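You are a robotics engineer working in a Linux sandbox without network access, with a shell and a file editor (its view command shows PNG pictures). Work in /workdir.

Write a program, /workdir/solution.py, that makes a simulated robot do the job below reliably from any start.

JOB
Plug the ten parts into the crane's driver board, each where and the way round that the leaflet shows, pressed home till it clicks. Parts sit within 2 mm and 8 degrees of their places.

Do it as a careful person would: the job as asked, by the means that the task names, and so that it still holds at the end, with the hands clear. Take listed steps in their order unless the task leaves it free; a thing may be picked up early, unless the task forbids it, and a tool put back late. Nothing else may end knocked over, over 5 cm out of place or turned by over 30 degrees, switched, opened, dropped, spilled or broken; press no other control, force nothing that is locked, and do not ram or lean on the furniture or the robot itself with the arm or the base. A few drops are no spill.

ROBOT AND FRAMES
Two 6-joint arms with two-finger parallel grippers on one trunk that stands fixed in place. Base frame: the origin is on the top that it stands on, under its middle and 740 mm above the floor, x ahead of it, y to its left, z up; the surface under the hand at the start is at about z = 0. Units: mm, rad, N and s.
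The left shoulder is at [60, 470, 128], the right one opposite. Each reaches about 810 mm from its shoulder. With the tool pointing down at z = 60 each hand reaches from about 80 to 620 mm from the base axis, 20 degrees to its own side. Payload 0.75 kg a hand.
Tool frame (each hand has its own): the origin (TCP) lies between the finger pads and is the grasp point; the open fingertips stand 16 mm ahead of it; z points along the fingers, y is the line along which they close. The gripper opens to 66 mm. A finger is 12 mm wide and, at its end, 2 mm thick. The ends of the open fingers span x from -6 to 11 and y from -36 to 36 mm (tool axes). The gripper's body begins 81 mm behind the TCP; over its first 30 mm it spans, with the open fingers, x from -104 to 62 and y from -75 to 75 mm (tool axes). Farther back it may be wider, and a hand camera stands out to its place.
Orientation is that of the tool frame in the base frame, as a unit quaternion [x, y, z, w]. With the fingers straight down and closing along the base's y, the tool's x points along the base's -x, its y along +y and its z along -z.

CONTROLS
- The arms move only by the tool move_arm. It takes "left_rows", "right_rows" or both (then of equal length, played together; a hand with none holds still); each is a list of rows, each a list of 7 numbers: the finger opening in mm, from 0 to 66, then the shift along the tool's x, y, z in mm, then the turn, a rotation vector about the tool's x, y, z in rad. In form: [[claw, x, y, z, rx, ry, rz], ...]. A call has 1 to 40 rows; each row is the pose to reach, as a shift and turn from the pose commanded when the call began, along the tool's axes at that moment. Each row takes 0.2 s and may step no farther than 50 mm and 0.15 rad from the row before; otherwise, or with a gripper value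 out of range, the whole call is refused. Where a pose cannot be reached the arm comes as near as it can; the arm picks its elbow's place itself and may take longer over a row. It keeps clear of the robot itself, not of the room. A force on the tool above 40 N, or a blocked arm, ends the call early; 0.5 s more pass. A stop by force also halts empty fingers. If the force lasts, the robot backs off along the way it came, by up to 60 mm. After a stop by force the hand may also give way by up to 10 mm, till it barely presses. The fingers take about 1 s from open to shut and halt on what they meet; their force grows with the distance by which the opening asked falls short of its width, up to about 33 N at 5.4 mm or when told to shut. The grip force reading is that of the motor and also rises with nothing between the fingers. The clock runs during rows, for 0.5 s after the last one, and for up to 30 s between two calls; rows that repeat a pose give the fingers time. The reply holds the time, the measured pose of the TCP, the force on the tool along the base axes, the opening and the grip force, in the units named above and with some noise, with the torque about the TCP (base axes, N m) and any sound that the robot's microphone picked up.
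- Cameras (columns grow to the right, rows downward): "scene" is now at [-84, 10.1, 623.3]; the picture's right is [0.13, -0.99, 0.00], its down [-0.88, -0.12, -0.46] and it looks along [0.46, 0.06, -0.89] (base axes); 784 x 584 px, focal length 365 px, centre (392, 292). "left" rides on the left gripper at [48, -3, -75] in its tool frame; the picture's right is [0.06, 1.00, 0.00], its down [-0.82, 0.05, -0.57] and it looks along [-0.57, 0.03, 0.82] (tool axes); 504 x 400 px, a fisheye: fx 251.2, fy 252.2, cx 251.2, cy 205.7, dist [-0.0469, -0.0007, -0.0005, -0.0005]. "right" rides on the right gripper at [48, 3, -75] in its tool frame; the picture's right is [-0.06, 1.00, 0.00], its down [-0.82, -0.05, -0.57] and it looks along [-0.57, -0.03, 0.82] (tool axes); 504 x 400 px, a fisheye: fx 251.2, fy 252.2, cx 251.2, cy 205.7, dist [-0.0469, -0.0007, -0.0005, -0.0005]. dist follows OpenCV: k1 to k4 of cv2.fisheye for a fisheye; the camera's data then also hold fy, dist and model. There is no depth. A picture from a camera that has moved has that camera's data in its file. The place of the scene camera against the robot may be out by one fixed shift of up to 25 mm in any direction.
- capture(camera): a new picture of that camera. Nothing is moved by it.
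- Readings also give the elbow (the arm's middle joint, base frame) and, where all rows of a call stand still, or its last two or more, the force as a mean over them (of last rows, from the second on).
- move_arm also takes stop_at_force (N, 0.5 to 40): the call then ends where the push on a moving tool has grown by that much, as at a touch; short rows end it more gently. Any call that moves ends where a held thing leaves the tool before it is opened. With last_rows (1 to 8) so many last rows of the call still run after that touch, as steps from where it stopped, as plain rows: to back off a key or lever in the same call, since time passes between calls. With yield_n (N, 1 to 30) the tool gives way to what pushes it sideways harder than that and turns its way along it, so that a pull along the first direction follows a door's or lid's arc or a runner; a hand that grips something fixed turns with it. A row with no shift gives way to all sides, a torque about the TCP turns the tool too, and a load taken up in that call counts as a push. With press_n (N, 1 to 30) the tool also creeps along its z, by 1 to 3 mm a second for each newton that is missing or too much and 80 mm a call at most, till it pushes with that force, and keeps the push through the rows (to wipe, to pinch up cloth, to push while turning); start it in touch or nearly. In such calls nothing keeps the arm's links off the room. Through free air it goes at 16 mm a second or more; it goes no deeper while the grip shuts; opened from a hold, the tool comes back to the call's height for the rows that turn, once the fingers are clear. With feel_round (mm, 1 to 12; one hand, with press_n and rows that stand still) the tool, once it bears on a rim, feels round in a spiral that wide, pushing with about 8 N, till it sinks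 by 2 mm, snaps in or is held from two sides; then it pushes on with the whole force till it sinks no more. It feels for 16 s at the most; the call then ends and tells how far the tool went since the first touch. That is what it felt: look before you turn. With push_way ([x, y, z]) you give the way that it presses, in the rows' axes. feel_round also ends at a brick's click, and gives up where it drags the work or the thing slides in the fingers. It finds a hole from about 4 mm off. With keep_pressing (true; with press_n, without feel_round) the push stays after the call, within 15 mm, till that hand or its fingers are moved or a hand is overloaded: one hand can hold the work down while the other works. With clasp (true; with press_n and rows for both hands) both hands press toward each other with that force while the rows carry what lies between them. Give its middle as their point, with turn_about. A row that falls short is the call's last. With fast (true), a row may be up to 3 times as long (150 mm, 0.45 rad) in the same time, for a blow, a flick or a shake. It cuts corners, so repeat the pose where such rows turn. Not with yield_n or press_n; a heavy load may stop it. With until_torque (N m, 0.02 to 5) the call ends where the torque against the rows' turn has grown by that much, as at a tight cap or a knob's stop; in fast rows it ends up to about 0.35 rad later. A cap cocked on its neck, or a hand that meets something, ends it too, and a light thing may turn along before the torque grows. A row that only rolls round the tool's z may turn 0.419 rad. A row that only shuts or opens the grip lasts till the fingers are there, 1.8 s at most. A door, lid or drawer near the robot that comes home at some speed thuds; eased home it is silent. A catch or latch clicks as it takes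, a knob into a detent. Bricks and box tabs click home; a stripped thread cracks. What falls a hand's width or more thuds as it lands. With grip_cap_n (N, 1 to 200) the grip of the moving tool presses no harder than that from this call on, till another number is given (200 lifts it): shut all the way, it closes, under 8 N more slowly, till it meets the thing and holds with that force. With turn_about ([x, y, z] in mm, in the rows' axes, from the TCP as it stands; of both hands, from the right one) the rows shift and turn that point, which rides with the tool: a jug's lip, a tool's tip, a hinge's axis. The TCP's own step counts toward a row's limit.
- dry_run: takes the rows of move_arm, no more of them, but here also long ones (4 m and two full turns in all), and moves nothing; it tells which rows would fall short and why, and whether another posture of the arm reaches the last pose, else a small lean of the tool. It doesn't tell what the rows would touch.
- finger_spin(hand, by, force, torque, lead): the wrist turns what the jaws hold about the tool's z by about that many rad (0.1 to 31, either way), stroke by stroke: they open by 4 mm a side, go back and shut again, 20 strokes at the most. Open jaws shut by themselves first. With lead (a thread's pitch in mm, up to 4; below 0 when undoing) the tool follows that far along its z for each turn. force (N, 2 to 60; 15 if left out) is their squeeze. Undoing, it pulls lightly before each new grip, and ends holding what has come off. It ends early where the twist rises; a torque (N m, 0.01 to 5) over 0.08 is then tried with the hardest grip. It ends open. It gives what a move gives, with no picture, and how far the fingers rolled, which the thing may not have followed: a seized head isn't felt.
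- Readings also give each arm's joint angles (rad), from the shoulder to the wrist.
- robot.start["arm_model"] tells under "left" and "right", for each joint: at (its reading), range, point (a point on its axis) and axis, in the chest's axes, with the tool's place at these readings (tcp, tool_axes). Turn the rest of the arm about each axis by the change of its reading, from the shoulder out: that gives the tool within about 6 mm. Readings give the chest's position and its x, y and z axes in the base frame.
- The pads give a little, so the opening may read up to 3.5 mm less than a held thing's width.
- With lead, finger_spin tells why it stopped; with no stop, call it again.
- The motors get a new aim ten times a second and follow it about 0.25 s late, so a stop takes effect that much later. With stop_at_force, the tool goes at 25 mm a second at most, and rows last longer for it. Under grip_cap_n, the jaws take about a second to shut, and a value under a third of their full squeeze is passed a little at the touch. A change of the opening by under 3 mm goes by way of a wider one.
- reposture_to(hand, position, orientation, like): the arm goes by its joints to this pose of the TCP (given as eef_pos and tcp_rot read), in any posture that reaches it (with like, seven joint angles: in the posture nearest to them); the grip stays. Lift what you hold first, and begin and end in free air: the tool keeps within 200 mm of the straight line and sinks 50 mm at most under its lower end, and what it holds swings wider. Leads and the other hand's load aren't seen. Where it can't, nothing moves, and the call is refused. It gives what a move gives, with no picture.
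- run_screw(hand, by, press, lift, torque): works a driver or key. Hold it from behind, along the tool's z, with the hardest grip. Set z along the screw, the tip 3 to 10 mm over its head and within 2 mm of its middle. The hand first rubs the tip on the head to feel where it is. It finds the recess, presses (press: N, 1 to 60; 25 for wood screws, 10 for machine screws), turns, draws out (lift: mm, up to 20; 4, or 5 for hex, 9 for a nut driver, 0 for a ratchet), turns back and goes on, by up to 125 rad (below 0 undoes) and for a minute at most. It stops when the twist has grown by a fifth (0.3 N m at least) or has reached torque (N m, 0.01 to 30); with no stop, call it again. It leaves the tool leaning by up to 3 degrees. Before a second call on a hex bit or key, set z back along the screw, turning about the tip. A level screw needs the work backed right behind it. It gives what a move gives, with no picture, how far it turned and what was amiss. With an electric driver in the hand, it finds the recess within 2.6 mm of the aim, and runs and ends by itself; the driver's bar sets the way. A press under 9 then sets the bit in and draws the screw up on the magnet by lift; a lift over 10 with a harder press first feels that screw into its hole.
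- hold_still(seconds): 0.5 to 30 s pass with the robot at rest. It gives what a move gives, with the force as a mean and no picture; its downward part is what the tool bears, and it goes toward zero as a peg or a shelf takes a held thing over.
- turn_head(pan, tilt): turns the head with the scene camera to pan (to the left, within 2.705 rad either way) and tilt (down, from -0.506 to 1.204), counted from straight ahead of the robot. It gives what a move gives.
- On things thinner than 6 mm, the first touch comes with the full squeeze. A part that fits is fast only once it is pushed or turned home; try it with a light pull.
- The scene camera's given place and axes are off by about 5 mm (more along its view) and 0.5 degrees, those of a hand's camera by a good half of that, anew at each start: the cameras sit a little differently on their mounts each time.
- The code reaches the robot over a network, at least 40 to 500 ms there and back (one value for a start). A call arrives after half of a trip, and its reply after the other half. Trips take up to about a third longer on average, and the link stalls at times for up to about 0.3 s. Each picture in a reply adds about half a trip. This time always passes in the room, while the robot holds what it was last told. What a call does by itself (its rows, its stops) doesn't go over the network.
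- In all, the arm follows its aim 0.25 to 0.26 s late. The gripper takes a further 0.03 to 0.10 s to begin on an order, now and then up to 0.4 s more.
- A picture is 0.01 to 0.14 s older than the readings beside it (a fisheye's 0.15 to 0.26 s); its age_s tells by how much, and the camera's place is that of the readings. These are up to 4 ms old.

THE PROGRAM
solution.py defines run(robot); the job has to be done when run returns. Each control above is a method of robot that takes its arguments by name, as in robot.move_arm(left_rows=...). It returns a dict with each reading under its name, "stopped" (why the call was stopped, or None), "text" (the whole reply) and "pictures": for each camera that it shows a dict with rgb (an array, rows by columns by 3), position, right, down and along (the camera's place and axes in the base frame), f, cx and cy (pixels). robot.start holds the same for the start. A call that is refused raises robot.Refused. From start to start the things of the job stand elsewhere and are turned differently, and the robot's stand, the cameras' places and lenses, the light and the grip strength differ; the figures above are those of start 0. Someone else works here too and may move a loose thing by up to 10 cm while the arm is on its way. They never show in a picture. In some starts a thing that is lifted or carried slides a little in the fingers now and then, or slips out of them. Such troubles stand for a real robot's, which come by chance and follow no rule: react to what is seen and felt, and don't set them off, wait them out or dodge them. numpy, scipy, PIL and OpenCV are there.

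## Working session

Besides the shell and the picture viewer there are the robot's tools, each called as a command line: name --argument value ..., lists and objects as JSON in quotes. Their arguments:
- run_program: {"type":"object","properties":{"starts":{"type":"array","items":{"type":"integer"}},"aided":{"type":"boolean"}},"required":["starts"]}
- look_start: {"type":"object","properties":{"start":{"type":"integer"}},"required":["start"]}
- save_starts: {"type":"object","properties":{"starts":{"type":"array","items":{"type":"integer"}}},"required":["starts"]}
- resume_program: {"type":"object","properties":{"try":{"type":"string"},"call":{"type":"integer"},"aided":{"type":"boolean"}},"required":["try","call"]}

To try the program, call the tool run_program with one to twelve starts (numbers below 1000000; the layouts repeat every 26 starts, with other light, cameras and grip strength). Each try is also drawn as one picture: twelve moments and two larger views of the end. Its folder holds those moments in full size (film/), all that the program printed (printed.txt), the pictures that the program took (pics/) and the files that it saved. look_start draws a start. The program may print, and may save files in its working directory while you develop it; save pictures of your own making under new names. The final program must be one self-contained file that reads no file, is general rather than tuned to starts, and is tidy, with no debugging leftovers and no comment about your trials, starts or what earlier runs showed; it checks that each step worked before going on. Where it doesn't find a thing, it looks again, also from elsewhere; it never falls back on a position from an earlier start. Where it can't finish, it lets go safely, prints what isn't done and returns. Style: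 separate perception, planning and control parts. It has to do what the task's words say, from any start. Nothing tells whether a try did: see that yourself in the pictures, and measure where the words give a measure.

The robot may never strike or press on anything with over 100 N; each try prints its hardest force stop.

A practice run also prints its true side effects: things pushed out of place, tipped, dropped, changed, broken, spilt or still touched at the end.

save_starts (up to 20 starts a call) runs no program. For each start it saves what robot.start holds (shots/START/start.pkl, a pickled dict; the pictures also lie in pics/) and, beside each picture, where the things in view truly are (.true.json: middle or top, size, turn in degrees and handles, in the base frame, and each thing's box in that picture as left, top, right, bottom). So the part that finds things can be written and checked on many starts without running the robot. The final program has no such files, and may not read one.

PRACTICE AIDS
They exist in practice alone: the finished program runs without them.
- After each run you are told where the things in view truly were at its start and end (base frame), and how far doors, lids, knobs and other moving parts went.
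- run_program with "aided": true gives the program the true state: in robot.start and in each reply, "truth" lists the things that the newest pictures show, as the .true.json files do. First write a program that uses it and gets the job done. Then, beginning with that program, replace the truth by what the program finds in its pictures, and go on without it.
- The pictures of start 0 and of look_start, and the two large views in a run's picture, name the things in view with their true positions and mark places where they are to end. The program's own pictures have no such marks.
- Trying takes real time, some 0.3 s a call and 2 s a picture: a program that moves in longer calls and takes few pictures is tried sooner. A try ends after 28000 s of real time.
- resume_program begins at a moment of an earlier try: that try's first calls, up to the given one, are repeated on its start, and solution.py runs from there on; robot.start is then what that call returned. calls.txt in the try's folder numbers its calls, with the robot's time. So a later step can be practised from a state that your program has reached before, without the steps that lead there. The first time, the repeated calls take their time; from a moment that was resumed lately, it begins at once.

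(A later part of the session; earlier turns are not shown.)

```bash
cd /workdir && cat src/00_head.py src/10_shapes.py src/11_board_model.py src/12_arm_model.py | cut -c1-220
```

```text
"""Plug the ten parts into the crane's driver board, in the leaflet's order.

The file has five parts:
  geometry     small helpers for poses
  models       the shapes of the parts, the board and the hand, and the arm's kinematics
  perception   finding the board, the parts and the fingers in pictures; calibration
  planning     clearance checks, grasps, and regrasps for parts that lie the wrong way
  control      arm motion, picking, placing, plugging, and the job as a whole
Lengths are in mm and angles in rad. A pose is a 4 x 4 matrix; `a_in_b` maps a's points to b.
"""
import base64
import heapq
import itertools
import zlib
from dataclasses import dataclass, field

import cv2
import numpy as np
from scipy.spatial.transform import Rotation

cv2.setNumThreads(1)

# ======================================================================================
# Geometry
# ======================================================================================

DEG = np.pi / 180
EYE = np.eye(3)
X, Y, Z = EYE


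def rot(vector):
    """The rotation matrix of a rotation vector."""
    return cv2.Rodrigues(np.asarray(vector, float))[0]


def rotvec(matrix):
    return Rotation.from_matrix(matrix[:3, :3]).as_rotvec()


def turn_angle(a, b):
    """The angle between the orientations of two poses or rotation matrices."""
    return np.arccos(np.clip((np.sum(a[:3, :3] * b[:3, :3]) - 1) / 2, -1, 1))


def pose(turn=EYE, shift=(0, 0, 0)):
    out = np.eye(4)
    out[:3, :3], out[:3, 3] = turn, shift
    return out


def invert(frame):
    return pose(frame[:3, :3].T, -frame[:3, :3].T @ frame[:3, 3])


def apply(frame, points):
    return np.asarray(points) @ frame[:3, :3].T + frame[:3, 3]


def shifted(frame, shift):
    return pose(frame[:3, :3], frame[:3, 3] + shift)


def nudge(step):
    """The pose of a six-vector: shift, then rotation vector."""
    return pose(rot(step[3:6]), step[:3])


def difference(a, b):
    """The six-vector that takes pose a to pose b, in a's axes."""
    step = invert(a) @ b
    return np.r_[step[:3, 3], rotvec(step)]


def norm(vectors):
    return np.sqrt(np.sum(np.square(vectors), -1))


def unit(vectors):
    return vectors / (norm(vectors)[..., None] + 1e-12)


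def swing(a, b):
    """The least rotation that takes direction a to direction b."""
    axis = np.cross(a, b)
    if norm(axis) < 1e-6:
        axis = 1e-9 * np.cross(a, EYE[np.argmin(np.abs(a))])
    return rot(axis / norm(axis) * np.arctan2(norm(axis), a @ b))


def heading(vector):
    return np.arctan2(vector[1], vector[0])


def wrap(angle):
    return (angle + np.pi) % (2 * np.pi) - np.pi


def box_corners(low, high):
    return np.array(list(itertools.product(*zip(low, high))), float)


def box_distance(points, low, high):
    """Signed distance from points to an axis-aligned box."""
    beyond = np.maximum(low - points, points - high)
    return norm(np.maximum(beyond, 0)) + np.minimum(beyond.max(-1), 0)


def peak_offset(before, at, after):
    """Where between its neighbours a sampled maximum lies."""
    return np.clip(0.5 * (before - after) / np.minimum(before - 2 * at + after, -1e-9), -1, 1)


def hidden_by(points, eye, lows, highs):
    """Which points have one of the axis-aligned boxes between them and the eye."""
    rate = 1 / (eye - points + 1e-9).T[:, None]
    first = (np.transpose(lows)[..., None] - points.T[:, None]) * rate
    second = (np.transpose(highs)[..., None] - points.T[:, None]) * rate
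    enter = np.maximum(np.minimum(first, second).max(0), 0)
    leave = np.minimum(np.maximum(first, second).min(0), 1)
    return np.any(enter < leave, 0)


# ======================================================================================
# Models
# ======================================================================================

# ---- The parts (z up from the tips of the pins, x and y as the board's when plugged in) ----

AIR, BODY, DARK, METAL, PINS, TAB = range(6)  # how a piece looks; BODY is the part's own colour


class Piece:
    """A box or an upright cylinder. One with no thickness is a mark on another's face."""

    def __init__(self, look, size, heights, at=(0, 0), round_=False):
        self.look = look
        self.low = np.r_[np.subtract(at, np.divide(size, 2)), heights[0]]
        self.high = np.r_[np.add(at, np.divide(size, 2)), heights[1]]
        self.round = round_
        self.flat = bool(np.any(self.low == self.high))
        self.facing = None
        if round_:
            angles = np.linspace(0, 2 * np.pi, 12 if size[0] < 8 else 36, endpoint=False)
            ring = np.c_[np.cos(angles), np.sin(angles)]
        else:
            ring = np.array([(1, 1), (-1, 1), (-1, -1), (1, -1)])
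        self.ring = at + ring * size / 2
        self.corners = np.array([(*xy, z) for z in heights for xy in self.ring])

    def edges(self):
        """Each edge as its ends, and for both faces at it their normal and their extent."""
        bottom, top = np.split(self.corners, 2)
        rise = top[0] - bottom[0]
        for i in range(len(top)):
            side, before = top[i] - top[i - 1], top[i - 1] - top[i - 2]
            out = unit(np.cross(side, Z))
            inward = -out * (self.high - self.low)
            yield top[i - 1], top[i], Z, out, inward, -rise, False
            if rise[2] > 0:
                yield bottom[i - 1], bottom[i], -Z, out, inward, rise, False
                yield bottom[i - 1], top[i - 1], unit(np.cross(before, Z)), out, -before, side, self.round


class Shape:
    """A part's pieces, with points along their edges for fitting it to pictures."""

    def __init__(self, pieces, spacing=1.2):
        self.pieces = pieces
        self.solids = [p for p in pieces if not p.flat]
        self.corners = np.concatenate([p.corners for p in self.solids])
        self.low, self.high = self.corners.min(0), self.corners.max(0)
        self.centre = (self.low + self.high) / 2
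        self.radius = norm(self.corners - self.centre).max()
        self.levels = sorted({p.low[2] for p in self.solids})
        rows = []
        for index, piece in enumerate(pieces):
            if piece.flat:
                piece.facing = (piece.low == piece.high) * np.sign(piece.low - self.centre)
            for a, b, *faces, smooth in piece.edges() if piece.look != PINS else ():
                if piece.flat:
                    faces = [piece.facing, 0 * Z, 0 * Z, 0 * Z]
                count = int(round(norm(b - a) / spacing + 0.3 * piece.round))
                for share in (np.arange(count) + 0.5) / max(count, 1):
                    rows.append(np.r_[a + share * (b - a), unit(b - a), np.ravel(faces), smooth, index])
        rows = np.array(rows)
        rows = rows[np.unique(rows[:, :3].round(3), axis=0, return_index=True)[1]]
        self.points, self.along = rows[:, :3], rows[:, 3:6]
        self.normals, self.extents = rows[:, 6:12].reshape(-1, 2, 3), rows[:, 12:18].reshape(-1, 2, 3)
        self.smooth, self.owner = rows[:, 18] > 0, rows[:, 19].astype(int)
        boxes = [p for p in self.solids if p.look != PINS and not p.round]
        self.blocks = (np.reshape([p.low + 0.02 for p in boxes], (-1, 3)),
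                       np.reshape([p.high - 0.02 for p in boxes], (-1, 3)))

    def visible_edges(self, eye):
        """The edge points seen from the eye, and which of their two faces are."""
        front = np.einsum("nfk,nk->nf", self.normals, eye - self.points) > 0
        index = np.flatnonzero(front.any(1) & ~(self.smooth & front.all(1)))
        index = index[~hidden_by(self.points[index], eye, *self.blocks)]
        return index, front[index]

    def far_to_near(self, eye):
        level = np.searchsorted(self.levels, eye[2]) - 1
        solids = sorted(self.solids, reverse=True, key=lambda p: (
            abs(self.levels.index(p.low[2]) - level), np.hypot(*(p.low + p.high - 2 * eye)[:2])))
        return solids + [p for p in self.pieces if p.flat and p.facing @ (eye - p.low) > 0]


def module_pieces(size, pin_row, *on_top):
    length, offset = pin_row
    return [Piece(PINS, (length, 1), (0, 6), (0, -offset)), Piece(PINS, (length, 1), (0, 6), (0, offset)),
            Piece(DARK, np.subtract(size, 1), (6, 12)), Piece(BODY, size, (12, 14)), *on_top]


def plug_pieces(poles):
    pieces = [Piece(BODY, (5 * poles - 0.6, 9.4), (0, 6)), Piece(BODY, (5 * poles + 3, 14), (6, 21))]
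    for x in 5 * (np.arange(poles) - (poles - 1) / 2):
        pieces.append(Piece(METAL, (3.6, 3.6), (21, 21), (x, 0), round_=True))
        pieces += [Piece(DARK, (3.4, 0), (9.5, 14), (x, y)) for y in (-7, 7)]
    return pieces


@dataclass(eq=False)
class Kind:
    """A sort of part."""
    name: str
    shape: Shape
    tint: tuple  # of its body, see tint()
    turns: int  # in how many ways round it looks and fits the same
    ups: tuple  # its axes that may point up when it lies about


ANY_SIDE = (Z, -Z, X, -X, Y, -Y)
PROCESSOR = Kind("processor module", Shape(module_pieces(
    (44, 20), (38, 7.62), Piece(METAL, (8, 8), (14, 18), (-19, 0)),
    Piece(DARK, (8, 8), (14, 15.2), (3, 0)), Piece(METAL, (4, 4), (14, 16), (15, 0)))),
    (-0.3, -0.45), 1, ANY_SIDE)
AMPLIFIER = Kind("amplifier module", Shape(module_pieces(
    (22, 17), (18, 6.35), Piece(METAL, (11, 11), (14, 24), (-3, 0)),
    Piece(METAL, (4.5, 4.5), (14, 17), (7, 0)))), (0.72, 0.0), 1, ANY_SIDE)
DISPLAY = Kind("display module", Shape(module_pieces(
    (38, 26), (20, 10.16), Piece(DARK, (34, 17), (14, 16), (0, -3)),
    Piece(TAB, (16, 4), (14, 16), (0, 10)))), (0.35, -0.62), 1, ANY_SIDE)
FUSE = Kind("flat fuse", Shape([
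    Piece(METAL, (5.2, 0.8), (0, 6.5), (-4.7, 0)), Piece(METAL, (5.2, 0.8), (0, 6.5), (4.7, 0)),
    Piece(BODY, (19, 5), (6.5, 19))]), (0.2, 0.65), 2, (Y, -Z, X))
SHORT_PLUG = Kind("short terminal plug", Shape(plug_pieces(2)), (-0.62, 0.5), 2, (Z, -Z, X, Y))
LONG_PLUG = Kind("long terminal plug", Shape(plug_pieces(5)), (-0.62, 0.5), 2, (Z, -Z, X, Y))
RELAY = Kind("plug-in relay", Shape([
    Piece(PINS, (1, 20), (0, 6), (-4, 0)), Piece(PINS, (1, 20), (0, 6), (4, 0)),
    Piece(BODY, (14, 28), (6, 28))]), (0.5, 0.33), 2, (Z, -Z, X, Y))
KNOB = Kind("speed knob", Shape([
    Piece(BODY, (18, 18), (0, 16), round_=True), Piece(DARK, (6.6, 6.6), (0, 0), round_=True)]),
    (0.02, -0.02), 24, (Z, -Z, X))
KINDS = (PROCESSOR, AMPLIFIER, DISPLAY, FUSE, SHORT_PLUG, LONG_PLUG, RELAY, KNOB)


# ---- The board (x along its print, z up from the printed face) -------------------------

BOARD_TOP = 18.0  # over the table
BOARD_HALF = np.array([95.0, 60.0])
PLATE = (np.array([-110.0, -75.0, -BOARD_TOP]), np.array([110.0, 75.0, -10.0]))
PRINT_SCALE = 4  # pixels per mm
PRINTED_WORDS = (  # one bit per pixel, deflated
    "eNrtnb9uG7kWxg+XF+EWC3PLLQxzH2HLFIa4j3IfwaULYTiCCpV6BD9KKKhwue3tQq2KlKGRIjRC8eyhNrb+BQvM7MxF"
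    "ivMzUlCOPw0PPx6SMwMSgGEYhmEYhmEYhmEYhmEYhmEYhmEYhmEYhmEYhmEYhmEY5rshy6KwBShg2+HVBS7oB2GL3oUx"
    "5Nc4R/SICdMIwcFtFojRIY4jvylQMLniMJ/+RuYB5F1AIGWbDZbT31CLy1b/S3kTXUuRseQfPLt69DLog51k/fopYCeD"
    "6WKjpcAXiWd/KLEVSfujcgGPM+xkMFKluKwRqYHDmamoV6hw/D/bZ9xg7Na2mDUZ84+22DPrUG2sPIiJrLzDiB2Dj0lh"
    "cI+h0WdWcR7MLB538GAxNt3kFSaJ0W6Tk2cXRrVRm6MaNSIabG1HZ2IWu2QC4sOZvCkg41GNLCQKo/Ed5XGWbhX12/dn"
    "1iEtkY/kjZ9SVXXsGHvM0ytJ9V5cODOCK8cebuQWVUfjoynXEqJCefaHgrKQKcethCLiI3aKDvnt75hTcji7LrKSxhP5"
    "FUU/D5fvQOFxjtMhywHlbXscMJFkKjCgPJnwONKZujgl7qHU39hQu+4rt+Tid9itaf+xQwewR3nuhlysqfcNNOZX4x/3"
    "ojdQ3bvolpL/aZyPIE87KTXtbCh5cBFEhNEwpP3bePLCA8MwzHfPZFC132/Oym7AVCja/5r2tOyGHCTC3em0NtzZIReZ"
    "d3f6ZHi8iyYP2ZDxdEC2NPMdUJ7k0tmywww5Iidaj56W9YC3P2gifXM+sR5QXhXQ5+UB5WkWrdrT8pDyAr30J+UwpDyk"
    "KE6Mn6MecoJ0fytOnDm91WFA+WsNJzdrbrUeMulcSX+yZLlSjzigvKL16HGw34jPOKR14O7sNuITDtm2cNGPBA/ZDMMw"
    "DMMwDMMw/18kwtfHPZKWfCYonO2Xfna//vt7Veii6nsHTaHHDBO4l/VRls0aV5jfCu9SfSTqinqAu/rCQNtX/gkRbDsR"
    "a0xgUeEGsdBiudQnc64+SJ5iMX0faCnMWJ+S29lmL7/AiIhton8Kk8UtholD3fclFonZYTTRhIQA5sM6gdPoMy6DTMUs"
    "njHeWFCh9JTPV3aedNJxSvI6CKqCxNA4GWWyerbbJWNaGW0/eZFBr7Kin4lrQUXIYGYUFQdJJv3om9LopRex702oXGte"
    "H3da4+uLOw60z9laaESW22AboxcBUt+bUA3I1EhyO7VfK9DbP1XIEwqIEUV8SZbU1xka1VPegqjvwPjqwQguGZzvitba"
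    "6xZhR186X68oWMuezjQtVPlosRq/PnNeYVEfF0H5/dtDC/8Uar/qKU9BddgiXXU1/v6Jc/26dZTBeos4Dy66orHnLTQV"
    "qDN56pjvUvW22ZLxKQ/5RG4J5h2uoo2WulhPeRkpItT79TLX93PUc+27rQtTkVTUDxioU5Dxn1Nf4/9g6strj+tSu47Y"
    "kfEXwVA/SoKMv4pTlXQr0rRnznT6jw0ll88bpFYWbSmgZ1FHcj80eh3SRGZyZep7397ih9DY+ZfoyHziuVCgfVZJPWew"
    "y02YkP8pgFPVs9tq/BTMA+yieSTrIBpch4lIglIyNUrUum0E5okMfXNmjOoRJvd6TQOLo4wfgqZc4fYZ/149ekufauh7"
    "c5c8Jzz85xfh9xdMXexX2V7v359C/4tYeV2Hmd6vHZjX6zK5vr9n49dUfXiTQfZM9wzDMAzDMAzDMAzDMAzDMAzDMAzD"
    "MAzDMAzDMAzDMAzDMAzDMAzDMAzDMAzDMAzD/HtUCyKNJ2/qPh6y67aurp7a8/vFx1MA/b9DUbZgipzjuut+I7jBrb+/"
    "/HgBGsPbl6Lw1wbnHzB03RCkbtcTbi8//uAVpsn1i3y4qfucYDAdr96lqYs3l/KfgvITe/VSTvphlrBuZ9NR/seJzZen"
    "SbmnKIN+t3wpNxrb7Ap03VFjAjemXO7yYWMSUR6OnrJL9NZi23VHDQN6WaS/tOEU6uFfL99r6gZLDzbBfVf5ekrPRZVV"
    "acD5w/kumppVv18g3HaT1y2FYHZRZVF3m4ru1eZ0DVF9XKHvuP++CgI/h8veTnEx3r7aXJJt5OdgYse9XkQUdPGX+884"
    "9DoctqsSyRbxJcrUdYum8nOB3HxDPqqgDkcDJYMiJShd91ByOIVvnADkKBhR7l7lpwp9bn5zXY1vcEL/Lj62iKssDtW6"
    "lVvMFl3XE2wUXp0c93QwesQ4fU0XN2JTdybDtmPOrwlZXsqrbJJN129eyxDr7mrYdjQ+WPjmaRJvz8PwsylCYvvTWOOV"
    "THWPLoZhGOZ7Yz9GjHG27X70Sm5T9BOOdHgcTdsQlzvMI8ovMuI48rLKz7PFcYIvqvwKzWCnAF7McetM6P1YbVvPtk3u"
    "I460lKYZG80KP+XxrPMxmycso8nPio4jOhNGNP5+9bVFHMn4gH+CqRv8jpQxradJrR1N/is/AcMwDMMwDDMkfwGZSmby")
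WORD_PATCHES = [(62, 28), (74, 28), (-76, 26), (-41, 26), (26, 18), (-6, 18), (-76, 4), (-63, 4),
                (-49, 4), (-36, 4), (-22, 4), (-8, 4), (17, -44), (27, -44), (-60, -44),
                (-12, -44), (48, -52)]
PRINTED_DOTS = [
    (15.39, 53.87), (38.84, 52.27), (-27.20, 49.92), (11.01, 48.49), (39.97, 48.22),
    (7.55, 32.83), (-51.81, 25.21), (-56.47, 24.70), (5.08, 20.08), (-77.78, 19.46),
    (-40.18, 17.80), (-85.37, 16.14), (-13.70, 14.65), (12.06, 12.18), (-29.60, 9.57),
    (28.65, 8.43), (-53.85, -3.72), (20.18, -6.76), (-31.15, -10.21), (-29.81, -17.83),
    (42.37, -21.97), (-28.58, -30.27), (-33.08, -31.63)]


# ---- The arm -------------------------------------------------------------------------

TOOL_DOWN = np.diag([-1.0, 1.0, -1.0])


class Kinematics:
    """A six-joint arm with a ball wrist. Its roll joints count anticlockwise on both arms."""

    def __init__(self, start, side):
        model = {key: np.array(value) for key, value in start["arm_model"][side].items()}
        used = [0, 1, 3, 4, 5, 6]
        shoulder, elbow, wrist = model["point"][[1, 3, 5]]
        self.shoulder = shoulder + start["chest position"]
        self.upper, self.fore = norm(elbow - shoulder), norm(wrist - elbow)
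        self.hand = norm(model["tcp"] - wrist)
        self.crank = np.arcsin((elbow - shoulder) @ np.cross(model["axis"][1], Z) / self.upper)
        self.crank -= model["at"][1]
        self.low, self.high = model["range"][used].T + np.array([[0.08], [-0.08]])
        self.low[2], self.low[4] = self.crank + 0.42, 0.3  # keep off the two singular postures

    def links(self, q):
        """Elbow, wrist and tool pose at the joint angles q."""
        turn = rot(Z * q[0])
        lean = q[1] + self.crank
        elbow = self.shoulder + turn @ [self.upper * np.sin(lean), 0, self.upper * np.cos(lean)]
        turn = turn @ rot(Y * (q[1] + q[2]))
        wrist = elbow + turn[:, 2] * self.fore
        turn = turn @ rot(Z * q[3]) @ rot(Y * q[4]) @ rot(Z * q[5])
        return elbow, wrist, pose(turn, wrist + turn[:, 2] * self.hand)

    def forward(self, q):
        return self.links(q)[2]

    def inverse(self, tool):
        """Joint angles with the elbow up; the arm is straight where the pose is too far."""
        wrist = tool[:3, 3] - self.hand * tool[:3, 2] - self.shoulder
        cosine = (wrist @ wrist - self.upper ** 2 - self.fore ** 2) / (2 * self.upper * self.fore)
        bend = np.arccos(np.clip(cosine, -1, 1))
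        lean = np.arctan2(norm(wrist[:2]), wrist[2])
        lean -= np.arctan2(self.fore * np.sin(bend), self.upper + self.fore * np.cos(bend))
        rest = (rot(Z * heading(wrist)) @ rot(Y * (lean + bend))).T @ tool[:3, :3]
        return np.array([heading(wrist), lean - self.crank, bend + self.crank, heading(rest[:, 2]),
                         np.arccos(np.clip(rest[2, 2], -1, 1)), np.arctan2(rest[2, 1], -rest[2, 0])])

    def allows(self, q):
        return bool(np.all(q > self.low) and np.all(q < self.high))
```

```bash
cd /workdir && cat src/20_picture.py src/22_board.py src/24_parts.py
```

```text
# ======================================================================================
# Perception
# ======================================================================================

class Picture:
    """One picture with its lens. `pose` is the best known pose of the camera."""

    def __init__(self, data):
        self.rgb = np.ascontiguousarray(data["rgb"])
        self.focal = np.array([data["f"], data.get("fy", data["f"])])
        self.centre = np.array([data["cx"], data["cy"]])
        self.bend = np.r_[np.array(data["dist"])[::-1], 1] if data.get("model") == "fisheye" else None
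        axes = np.array([data["right"], data["down"], data["along"]]).T
        self.read_pose = pose(rot(rotvec(axes)), data["position"])
        self.pose = self.read_pose
        self.hidden = np.zeros(self.rgb.shape[:2], np.uint8)  # where the own fingers are

    def pixels(self, points):
        """Where points in the camera's frame show."""
        if self.bend is None:
            return points[..., :2] / np.maximum(points[..., 2:], 1e-3) * self.focal + self.centre
        off_axis = norm(points[..., :2]) + 1e-9
        angle = np.arctan2(off_axis, points[..., 2])
        scale = angle * np.polyval(self.bend, np.minimum(angle, 1.5) ** 2) / off_axis
        return points[..., :2] * scale[..., None] * self.focal + self.centre

    def rays(self, pixels):
        """The directions of pixels in the camera's frame."""
        flat = (np.asarray(pixels, float) - self.centre) / self.focal
        radius = norm(flat)
        angle = np.arctan(radius)
        if self.bend is not None:
            for _ in range(7):
                angle = radius / np.polyval(self.bend, angle ** 2)
        return np.concatenate([unit(flat) * np.sin(angle)[..., None], np.cos(angle)[..., None]], -1)

    def on_level(self, pixels, height):
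        """Where the rays of pixels meet the level plane at that height."""
        rays = self.rays(pixels) @ self.pose[:3, :3].T
        return self.pose[:3, 3] + rays * (height - self.pose[2, 3]) / np.minimum(rays[..., 2:], -1e-3)

    def shows(self, pixels, border=2):
        """Which pixels lie inside the picture's frame and circle, and clear of the fingers."""
        size = np.array(self.rgb.shape[1::-1])
        inside = np.all((pixels > border) & (pixels < size - 1 - border), -1)
        if self.bend is not None:
            inside &= norm((pixels - self.centre) / self.focal) < 0.97
        at = np.clip(np.rint(pixels), 0, size - 1).astype(int)
        return inside & (self.hidden[at[..., 1], at[..., 0]] == 0)

    def motion(self, thing_in_camera, points):
        """Pixels of a thing's points, and how they move with a nudge of the thing (n x 2 x 6)."""
        seen = apply(thing_in_camera, points)
        pixels = self.pixels(seen)
        slide = (self.pixels(seen[:, None] + 0.01 * thing_in_camera[:3, :3].T) - pixels[:, None]) * 100
        slide = slide.transpose(0, 2, 1)
        return pixels, np.concatenate([slide, np.cross(points[:, None], slide)], 2)


def sample(image, pixels, how=cv2.INTER_LINEAR):
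    """Image values at an (n x m x 2) array of pixels."""
    return cv2.remap(image, pixels.astype(np.float32), None, how, borderMode=cv2.BORDER_REPLICATE)


# ---- The board -----------------------------------------------------------------------

class BoardFinder:
    """Measures the board's pose in a picture by its white print."""

    MARGIN = 30  # mm round the board in flattened views

    def __init__(self):
        width, height = (2 * BOARD_HALF * PRINT_SCALE + 1).astype(int)
        bits = np.unpackbits(np.frombuffer(zlib.decompress(base64.b64decode(PRINTED_WORDS)), np.uint8))
        ink = np.pad(bits[:width * height].reshape(height, width), self.MARGIN * PRINT_SCALE)
        ink = ink.astype(np.float32)
        rows, columns = np.indices(ink.shape)
        for column, row in self._cell(np.array(PRINTED_DOTS)):
            ink += 0.8 * np.clip(PRINT_SCALE + 0.5 - np.hypot(columns - column, rows - row), 0, 1)
        self.ink = cv2.GaussianBlur(ink, (0, 0), 1.8)
        self.marks = ([(np.array(at, float), (7, 3.5)) for at in WORD_PATCHES]
                      + [(np.array(at), (2.5, 2.5)) for at in PRINTED_DOTS])

    def _cell(self, points):
        return (points * [1, -1] + BOARD_HALF + self.MARGIN) * PRINT_SCALE

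    @staticmethod
    def _flatten(picture, grey, board_in_camera, centre, half, scale=PRINT_SCALE):
        """The bright strokes of a piece of the board, as seen from straight above."""
        xs, ys = (np.arange(-round(h * scale), round(h * scale) + 1) / scale for h in half)
        grid = np.stack(np.broadcast_arrays(centre[0] + xs[None], centre[1] - ys[:, None], 0), -1)
        flat = sample(grey, picture.pixels(apply(board_in_camera, grid)), cv2.INTER_CUBIC)
        return cv2.morphologyEx(flat, cv2.MORPH_TOPHAT, np.ones((int(5 * scale) | 1,) * 2, np.uint8))

    def _match(self, picture, grey, board_in_camera, marks, reach, least):
        """Board points, their pixels and their match scores."""
        found = []
        for at, half in marks:
            size = tuple(2 * round(h * PRINT_SCALE) + 1 for h in half)
            template = cv2.getRectSubPix(self.ink, size, tuple(self._cell(at)))
            flat = self._flatten(picture, grey, board_in_camera, at, np.add(half, reach))
            scores = cv2.matchTemplate(flat, template, cv2.TM_CCOEFF_NORMED)
            _, best, _, (i, j) = cv2.minMaxLoc(scores)
            if best > least and flat.max() > 12 and 0 < min(i, j) and max(i, j) < len(scores) - 1:
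                cell = np.array([i + peak_offset(*scores[j, i - 1:i + 2]),
                                 j + peak_offset(*scores[j - 1:j + 2, i])])
                seen = at + (cell - len(scores) // 2) * [1, -1] / PRINT_SCALE
                found.append([*at, 0, *picture.pixels(apply(board_in_camera, [*seen, 0])), best])
        found = np.reshape(found, (-1, 6))
        return found[:, :3], found[:, 3:5], found[:, 5]

    def search(self, picture, board_in_camera):
        """A rough pose near the guess, within the margin and some degrees, and its score."""
        grey = picture.rgb.min(2).astype(np.float32)
        edge = self.MARGIN * PRINT_SCALE
        template = cv2.GaussianBlur(self.ink, (0, 0), 5)[edge:-edge:PRINT_SCALE, edge:-edge:PRINT_SCALE]
        best = (-1, board_in_camera)
        for turn, depth in itertools.product(np.arange(-9, 10, 3) * DEG, (0.94, 1, 1.06)):
            guess = pose(board_in_camera[:3, :3] @ rot(Z * turn), board_in_camera[:3, 3] * depth)
            flat = self._flatten(picture, grey, guess, (0, 0), BOARD_HALF + self.MARGIN, 1)
            scores = cv2.matchTemplate(cv2.GaussianBlur(flat, (0, 0), 1), template, cv2.TM_CCOEFF_NORMED)
            _, score, _, (i, j) = cv2.minMaxLoc(scores)
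            if score > best[0]:
                best = (score, guess @ pose(shift=(i - self.MARGIN, self.MARGIN - j, 0)))
        return best[1], best[0]

    def measure(self, picture, guess, doubt=(5, 3 * DEG), blocks=(), reach=6):
        """The board's pose in the camera, with the points and pixels that bear it out, or None.

        `doubt` tells how far the camera may be from the guess, `blocks` are boxes (pose on the
        board, low corner, high corner) that may hide the print.
        """
        grey = picture.rgb.min(2).astype(np.float32)
        trust = np.repeat(0.15 / np.array(doubt), 3)
        board_in_camera = guess
        corners = np.array([[[*(at + np.multiply(half, side)), 0] for side in
                             ((-1, -1), (-1, 1), (1, -1), (1, 1), (0, 0))] for at, half in self.marks])
        for radius, least in ((reach, 0.62), (1.5, 0.7), (1, 0.75)):
            clear = picture.shows(picture.pixels(apply(board_in_camera, corners)), 0)
            for frame, low, high in blocks:
                clear &= ~hidden_by(apply(invert(frame), corners.reshape(-1, 3)),
                                    invert(board_in_camera @ frame)[:3, 3], [low], [high]).reshape(-1, 5)
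            marks = [mark for mark, free in zip(self.marks, clear.all(1))
                     if free and (radius < 3.5 or mark[1][0] > 3)]
            points, pixels, scores = self._match(picture, grey, board_in_camera, marks, radius, least)
            if len(points) < 3:
                return None
            for spread in np.geomspace(2 * radius, 0.25 * radius, 7):
                shown, motion = picture.motion(board_in_camera, points)
                miss = norm(pixels - shown)
                weight = np.repeat((scores - 0.5) * 2.5 / np.hypot(1, miss / spread), 2)
                camera = invert(board_in_camera)
                lever = np.block([[EYE, np.cross(EYE, camera[:3, 3]).T], [0 * EYE, EYE]])
                back = lever @ difference(board_in_camera, guess)
                step = np.linalg.lstsq(np.r_[motion.reshape(-1, 6) * weight[:, None], lever * trust[:, None]],
                                       np.r_[(pixels - shown).ravel() * weight, back * trust], rcond=None)[0]
                board_in_camera = board_in_camera @ nudge(step)
        good = miss < 0.5
        if good.sum() < max(4, 0.6 * len(good)):
            return None
        return board_in_camera, points[good], pixels[good]


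def rough_board(picture):
    """The board's pose from the largest green patch, up to a half turn, or None."""
    red, green, blue = cv2.GaussianBlur(picture.rgb, (0, 0), 1).astype(float).transpose(2, 0, 1)
    mask = ((green > 1.35 * red + 5) & (green > 1.05 * blue)).astype(np.uint8)
    mask = cv2.morphologyEx(mask, cv2.MORPH_CLOSE, np.ones((3, 3), np.uint8))
    outlines = cv2.findContours(mask, cv2.RETR_EXTERNAL, cv2.CHAIN_APPROX_NONE)[0]
    for outline in sorted(outlines, key=cv2.contourArea, reverse=True)[:3]:
        points = picture.on_level(outline[:, 0], BOARD_TOP)[:, :2].astype(np.float32)
        centre, size, angle = cv2.minAreaRect(points)
        if np.allclose(sorted(size, reverse=True), 2 * BOARD_HALF, atol=22):
            return pose(rot(Z * (angle + 90 * (size[1] > size[0])) * DEG), [*centre, BOARD_TOP])
    return None


# ---- A part from close by --------------------------------------------------------------

TINT_BINS = 48
TINT_GRID = np.stack(np.meshgrid(*[np.linspace(-1, 1, 2 * TINT_BINS + 1)] * 2), -1)


def tint(rgb):
    """Red less green and green less blue, as shares of the brightness."""
    rgb = np.asarray(rgb, np.float32)
    return -np.diff(rgb) / (rgb.max(-1, keepdims=True) + 8)


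def tint_density(tints, own):
    """How likely tints are on a surface of its own tint, which gloss may pale."""
    strength = norm(np.array(own))
    if strength < 0.1:
        return np.exp(-0.5 * (norm(tints - own) / 0.07) ** 2) * 12
    along = tints @ unit(np.array(own))
    across = tints @ unit(np.array([-own[1], own[0]]))
    paling = np.interp(along / strength, (0.1, 0.3, 0.6, 0.8, 1.25, 1.5), (0, 0.15, 0.5, 1, 1, 0))
    return np.exp(-0.5 * (across / 0.08) ** 2) * paling * 8


def edge_profiles(image, pixels, normals, reach):
    """Offsets along the normals, in half pixels, and the image's values there."""
    offsets = np.arange(-2 * reach - 4, 2 * reach + 5) / 2
    lines = pixels[:, None] + offsets[:, None] * normals[:, None]
    aside = normals[:, None, ::-1] * [0.7, -0.7]
    return offsets, (sample(image, lines + aside) + sample(image, lines - aside)) / 2


def strongest_steps(offsets, steps, merit):
    """For each profile the offset, size and merit of the best local maximum of its steps."""
    peaks = (steps[:, 1:-1] >= steps[:, :-2]) & (steps[:, 1:-1] > steps[:, 2:])
    merit = merit[:, 1:-1] * peaks
    rows, best = np.arange(len(steps)), merit.argmax(1)
    fine = peak_offset(*(steps[rows, best + k] for k in range(3)))
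    return offsets[best + 1] + fine / 2, steps[rows, best + 1], merit[rows, best]


class PartView:
    """The piece of a picture round one part, and how each pixel suits the part's looks.

    Poses are given in any frame in which `camera` is the camera's pose.
    """

    FINE = 3  # drawing cells per pixel

    def __init__(self, picture, camera, kind, near, slack=10):
        self.picture, self.kind, self.to_camera = picture, kind, invert(camera)
        middle = apply(self.to_camera, near)
        self.scale = picture.focal[0] / norm(middle)
        half = self.scale * (kind.shape.radius + slack) + 6
        size = np.array(picture.rgb.shape[1::-1])
        self.origin = np.clip(picture.pixels(middle) - half, 0, size - 16).astype(int)
        end = np.clip(picture.pixels(middle) + half, self.origin + 16, size).astype(int)
        window = np.s_[self.origin[1]:end[1], self.origin[0]:end[0]]
        self.rgb = picture.rgb[window].astype(np.float32)
        self.open = picture.hidden[window] == 0
        self.suits = self._suits() * self.open
        self.body = (self.suits[BODY] + self.open) / 2
        self.layers = np.dstack([cv2.GaussianBlur(self.rgb, (0, 0), 0.5), self.body]).astype(np.float32)

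    def _suits(self):
        soft = cv2.GaussianBlur(self.rgb, (0, 0), 0.7)
        tints, light = tint(soft), soft.max(2)
        rim = np.ones(light.shape, bool)
        inset = min(light.shape) // 7
        rim[inset:-inset, inset:-inset] = False
        cells = np.rint((tints + 1) * TINT_BINS).astype(int)
        around = np.zeros(TINT_GRID.shape[:2], np.float32)
        np.add.at(around, (cells[rim][:, 1], cells[rim][:, 0]), TINT_BINS ** 2 / rim.sum())
        around = 0.9 * cv2.GaussianBlur(around, (0, 0), 1.2) + 0.1 * cv2.GaussianBlur(around, (0, 0), 3)
        around = around[cells[..., 1], cells[..., 0]] + 0.15
        body, tab, grey = (1 - around / (around + tint_density(tints, own))
                           for own in (self.kind.tint, FUSE.tint, KNOB.tint))
        level = np.percentile(light[rim], 70)
        dark = np.interp(light / level, (0.25, 0.55), (1, 0))
        if self.kind is KNOB:
            dark = np.interp(light / level, (0.1, 0.25), (1, 0))
            body *= 1 - 0.5 * dark
        else:
            dark = np.maximum(dark, 0.7 * grey) * (1 - body)
        ripple = np.abs(light - cv2.medianBlur(light.astype(np.uint8), 7)) / (light + 30)
        busy = np.interp(cv2.GaussianBlur(ripple, (0, 0), 1.5), (0.012, 0.05), (0, 1))
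        return np.array([0 * body, 2 * body - 1, 1.1 * dark - 0.5, 0.7 * np.maximum(grey, busy * (1 - body)) - 0.25,
                         1.2 * busy * (1 - body) - 0.5, 2 * tab - 1])

    def draw(self, part):
        """The look of each pixel if the part has that pose."""
        in_camera = self.to_camera @ part
        pieces = self.kind.shape.far_to_near(invert(in_camera)[:3, 3])
        corners = self.picture.pixels(apply(in_camera, np.concatenate([p.corners for p in pieces])))
        corners = np.rint(((corners - self.origin) * self.FINE + self.FINE // 2) * 8).astype(np.int32)
        looks = np.zeros(np.multiply(self.open.shape, self.FINE), np.uint8)
        for piece in pieces:
            own, corners = corners[:len(piece.corners)], corners[len(piece.corners):]
            cv2.fillConvexPoly(looks, cv2.convexHull(own), piece.look, shift=3)
        return looks[self.FINE // 2::self.FINE, self.FINE // 2::self.FINE]

    def cover(self, looks):
        """How well the drawn looks suit the picture, in square mm."""
        return np.take_along_axis(self.suits, looks[None], 0).sum() / self.scale ** 2

    def slide(self, part):
        """The part moved sideways, at its height, to where it suits best; and its cover there."""
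        looks = self.draw(part)
        x, y, width, height = cv2.boundingRect(np.ascontiguousarray(looks))
        if width == 0:
            return part, -np.inf
        looks = looks[y:y + height, x:x + width]
        cover = sum(cv2.matchTemplate(self.suits[look].astype(np.float32), (looks == look).astype(np.float32),
                                      cv2.TM_CCORR) for look in np.unique(looks) if look != AIR)
        _, best, _, at = cv2.minMaxLoc(cover)
        camera, middle = invert(self.to_camera), apply(part, self.kind.shape.centre)
        ray = camera[:3, :3] @ self.picture.rays(self.picture.pixels(apply(self.to_camera, middle)) + at - (x, y))
        there = camera[:3, 3] + ray * (middle[2] - camera[2, 3]) / ray[2]
        return shifted(part, there - middle), best / self.scale ** 2

    def edges(self, part, reach):
        """Seeks the part's edges in the picture.

        Returns how far each was found from its place (pixels), how that changes with a nudge of
        the part, a weight, and the clarity of the edge.
        """
        shape, in_camera = self.kind.shape, self.to_camera @ part
        index, front = shape.visible_edges(invert(in_camera)[:3, 3])
        pixels, motion = self.picture.motion(in_camera, shape.points[index])
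        along = np.einsum("nij,nj->ni", motion[..., :3], shape.along[index])
        normals = unit(along[:, ::-1] * [1, -1])
        rates = np.einsum("ni,nij->nj", normals, motion)
        widths = np.where(front, np.abs(np.einsum("nj,nfj->nf", rates[:, :3], shape.extents[index])), 99).min(1)
        local = pixels - self.origin
        sides = sample(np.ascontiguousarray(self.draw(part)), local[:, None] + [[-1.3], [1.3]] * normals[:, None],
                       cv2.INTER_NEAREST)
        crease = front.all(1)
        weight = np.where(crease, 0.7 * (widths > 3), np.where((widths > 0.7) & (widths < 3.5), 0.5, 1))
        weight *= np.where((sides == BODY).any(1), 1, 0.6 * ~crease) * (sides != PINS).all(1).clip(0.4)
        weight *= np.minimum(norm(along) / self.scale + 0.2, 1) * self.picture.shows(pixels)

        offsets, values = edge_profiles(self.layers, local, normals, reach)
        colour, body = values[..., :3], values[..., 3]
        steps = norm(colour[:, 4:-2] - colour[:, 2:-4])
        relative = steps / (colour[:, 3:-3].max(2) + 40)
        wanted = (sides == BODY).astype(float)
        fitting = (1 - np.abs(body[:, :-6] - wanted[:, :1])) * (1 - np.abs(body[:, 6:] - wanted[:, 1:]))
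        nearness = np.exp(-0.5 * (offsets[3:-3] / reach) ** 2)
        clarity = relative / (relative + 0.06) * (0.25 + 0.75 * np.sqrt(fitting.clip(0)))
        miss, _, merit = strongest_steps(offsets[3:-3], steps, clarity * nearness)
        self.last = index, pixels, normals
        return miss, rates, weight, merit

    def score(self, part):
        """How well the pose explains the picture, by area and by edges, in square mm."""
        miss, _, weight, clarity = self.edges(part, 1.5)
        return self.cover(self.draw(part)) + 3 * np.sum(weight * (clarity * np.exp(-(miss / 0.9) ** 2) - 0.2))


def fit_part(views, part, pull, reaches=(5, 3, 2, 1.5)):
    """Refines a part's pose on its edges. `pull(pose)` gives residuals of what else is known."""
    for reach in reaches:
        miss, rates, weight, clarity = map(np.concatenate, zip(*(v.edges(part, reach) for v in views)))
        known = pull(part)
        known_rates = np.array([pull(part @ nudge(1e-4 * axis)) - known for axis in np.eye(6)]).T * 1e4
        damping = np.diag([0.3] * 3 + [6.0] * 3)
        step = np.zeros(6)
        for spread in (reach, reach / 2, reach / 3, reach / 4):
            trust = weight * clarity / np.hypot(1, (miss - rates @ step) / spread)
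            step = np.linalg.lstsq(np.r_[rates * trust[:, None], known_rates, damping],
                                   np.r_[miss * trust, -known, np.zeros(6)], rcond=None)[0]
        part = part @ nudge(step)
    return part


def resting(kind, up, floor, firm):
    """The pull toward lying level on the floor with that axis up."""
    height = floor + np.max((kind.shape.centre - kind.shape.corners) @ up)

    def pull(part):
        return firm * np.r_[(part[:2, :3] @ up) / (2 * DEG), apply(part, kind.shape.centre)[2] - height]
    return pull


def locate_part(views, near, floor, keep=7):
    """The poses that a part lying about may have, best first, each with its score."""
    kind, shape = views[0].kind, views[0].kind.shape
    guesses = []
    for up in kind.ups:
        height = floor + np.max((shape.centre - shape.corners) @ up)
        for yaw in np.arange(0, 360 / (kind.turns if up[2] else 1), 15) * DEG:
            guess = pose(rot(Z * yaw) @ swing(up, Z), [*near[:2], height]) @ pose(shift=-shape.centre)
            guesses.append((*views[0].slide(guess), up))
    chosen = []
    for guess, _, up in sorted(guesses, key=lambda g: -g[1]):
        if len(chosen) < keep and all(turn_angle(guess, other) > 25 * DEG for other, _ in chosen):
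            chosen.append((guess, up))
    found = []
    for guess, up in chosen:
        level = fit_part(views, guess, resting(kind, up, floor, 3), (5, 3, 2))
        leaning = fit_part(views, level, resting(kind, up, floor, 0.15), (5, 4, 3, 2, 1.5))
        for part, share in ((level, 1), (leaning, 0.95)):
            found.append((share * np.mean([view.score(part) for view in views]), part))
    return sorted(found, key=lambda f: -f[0])
```

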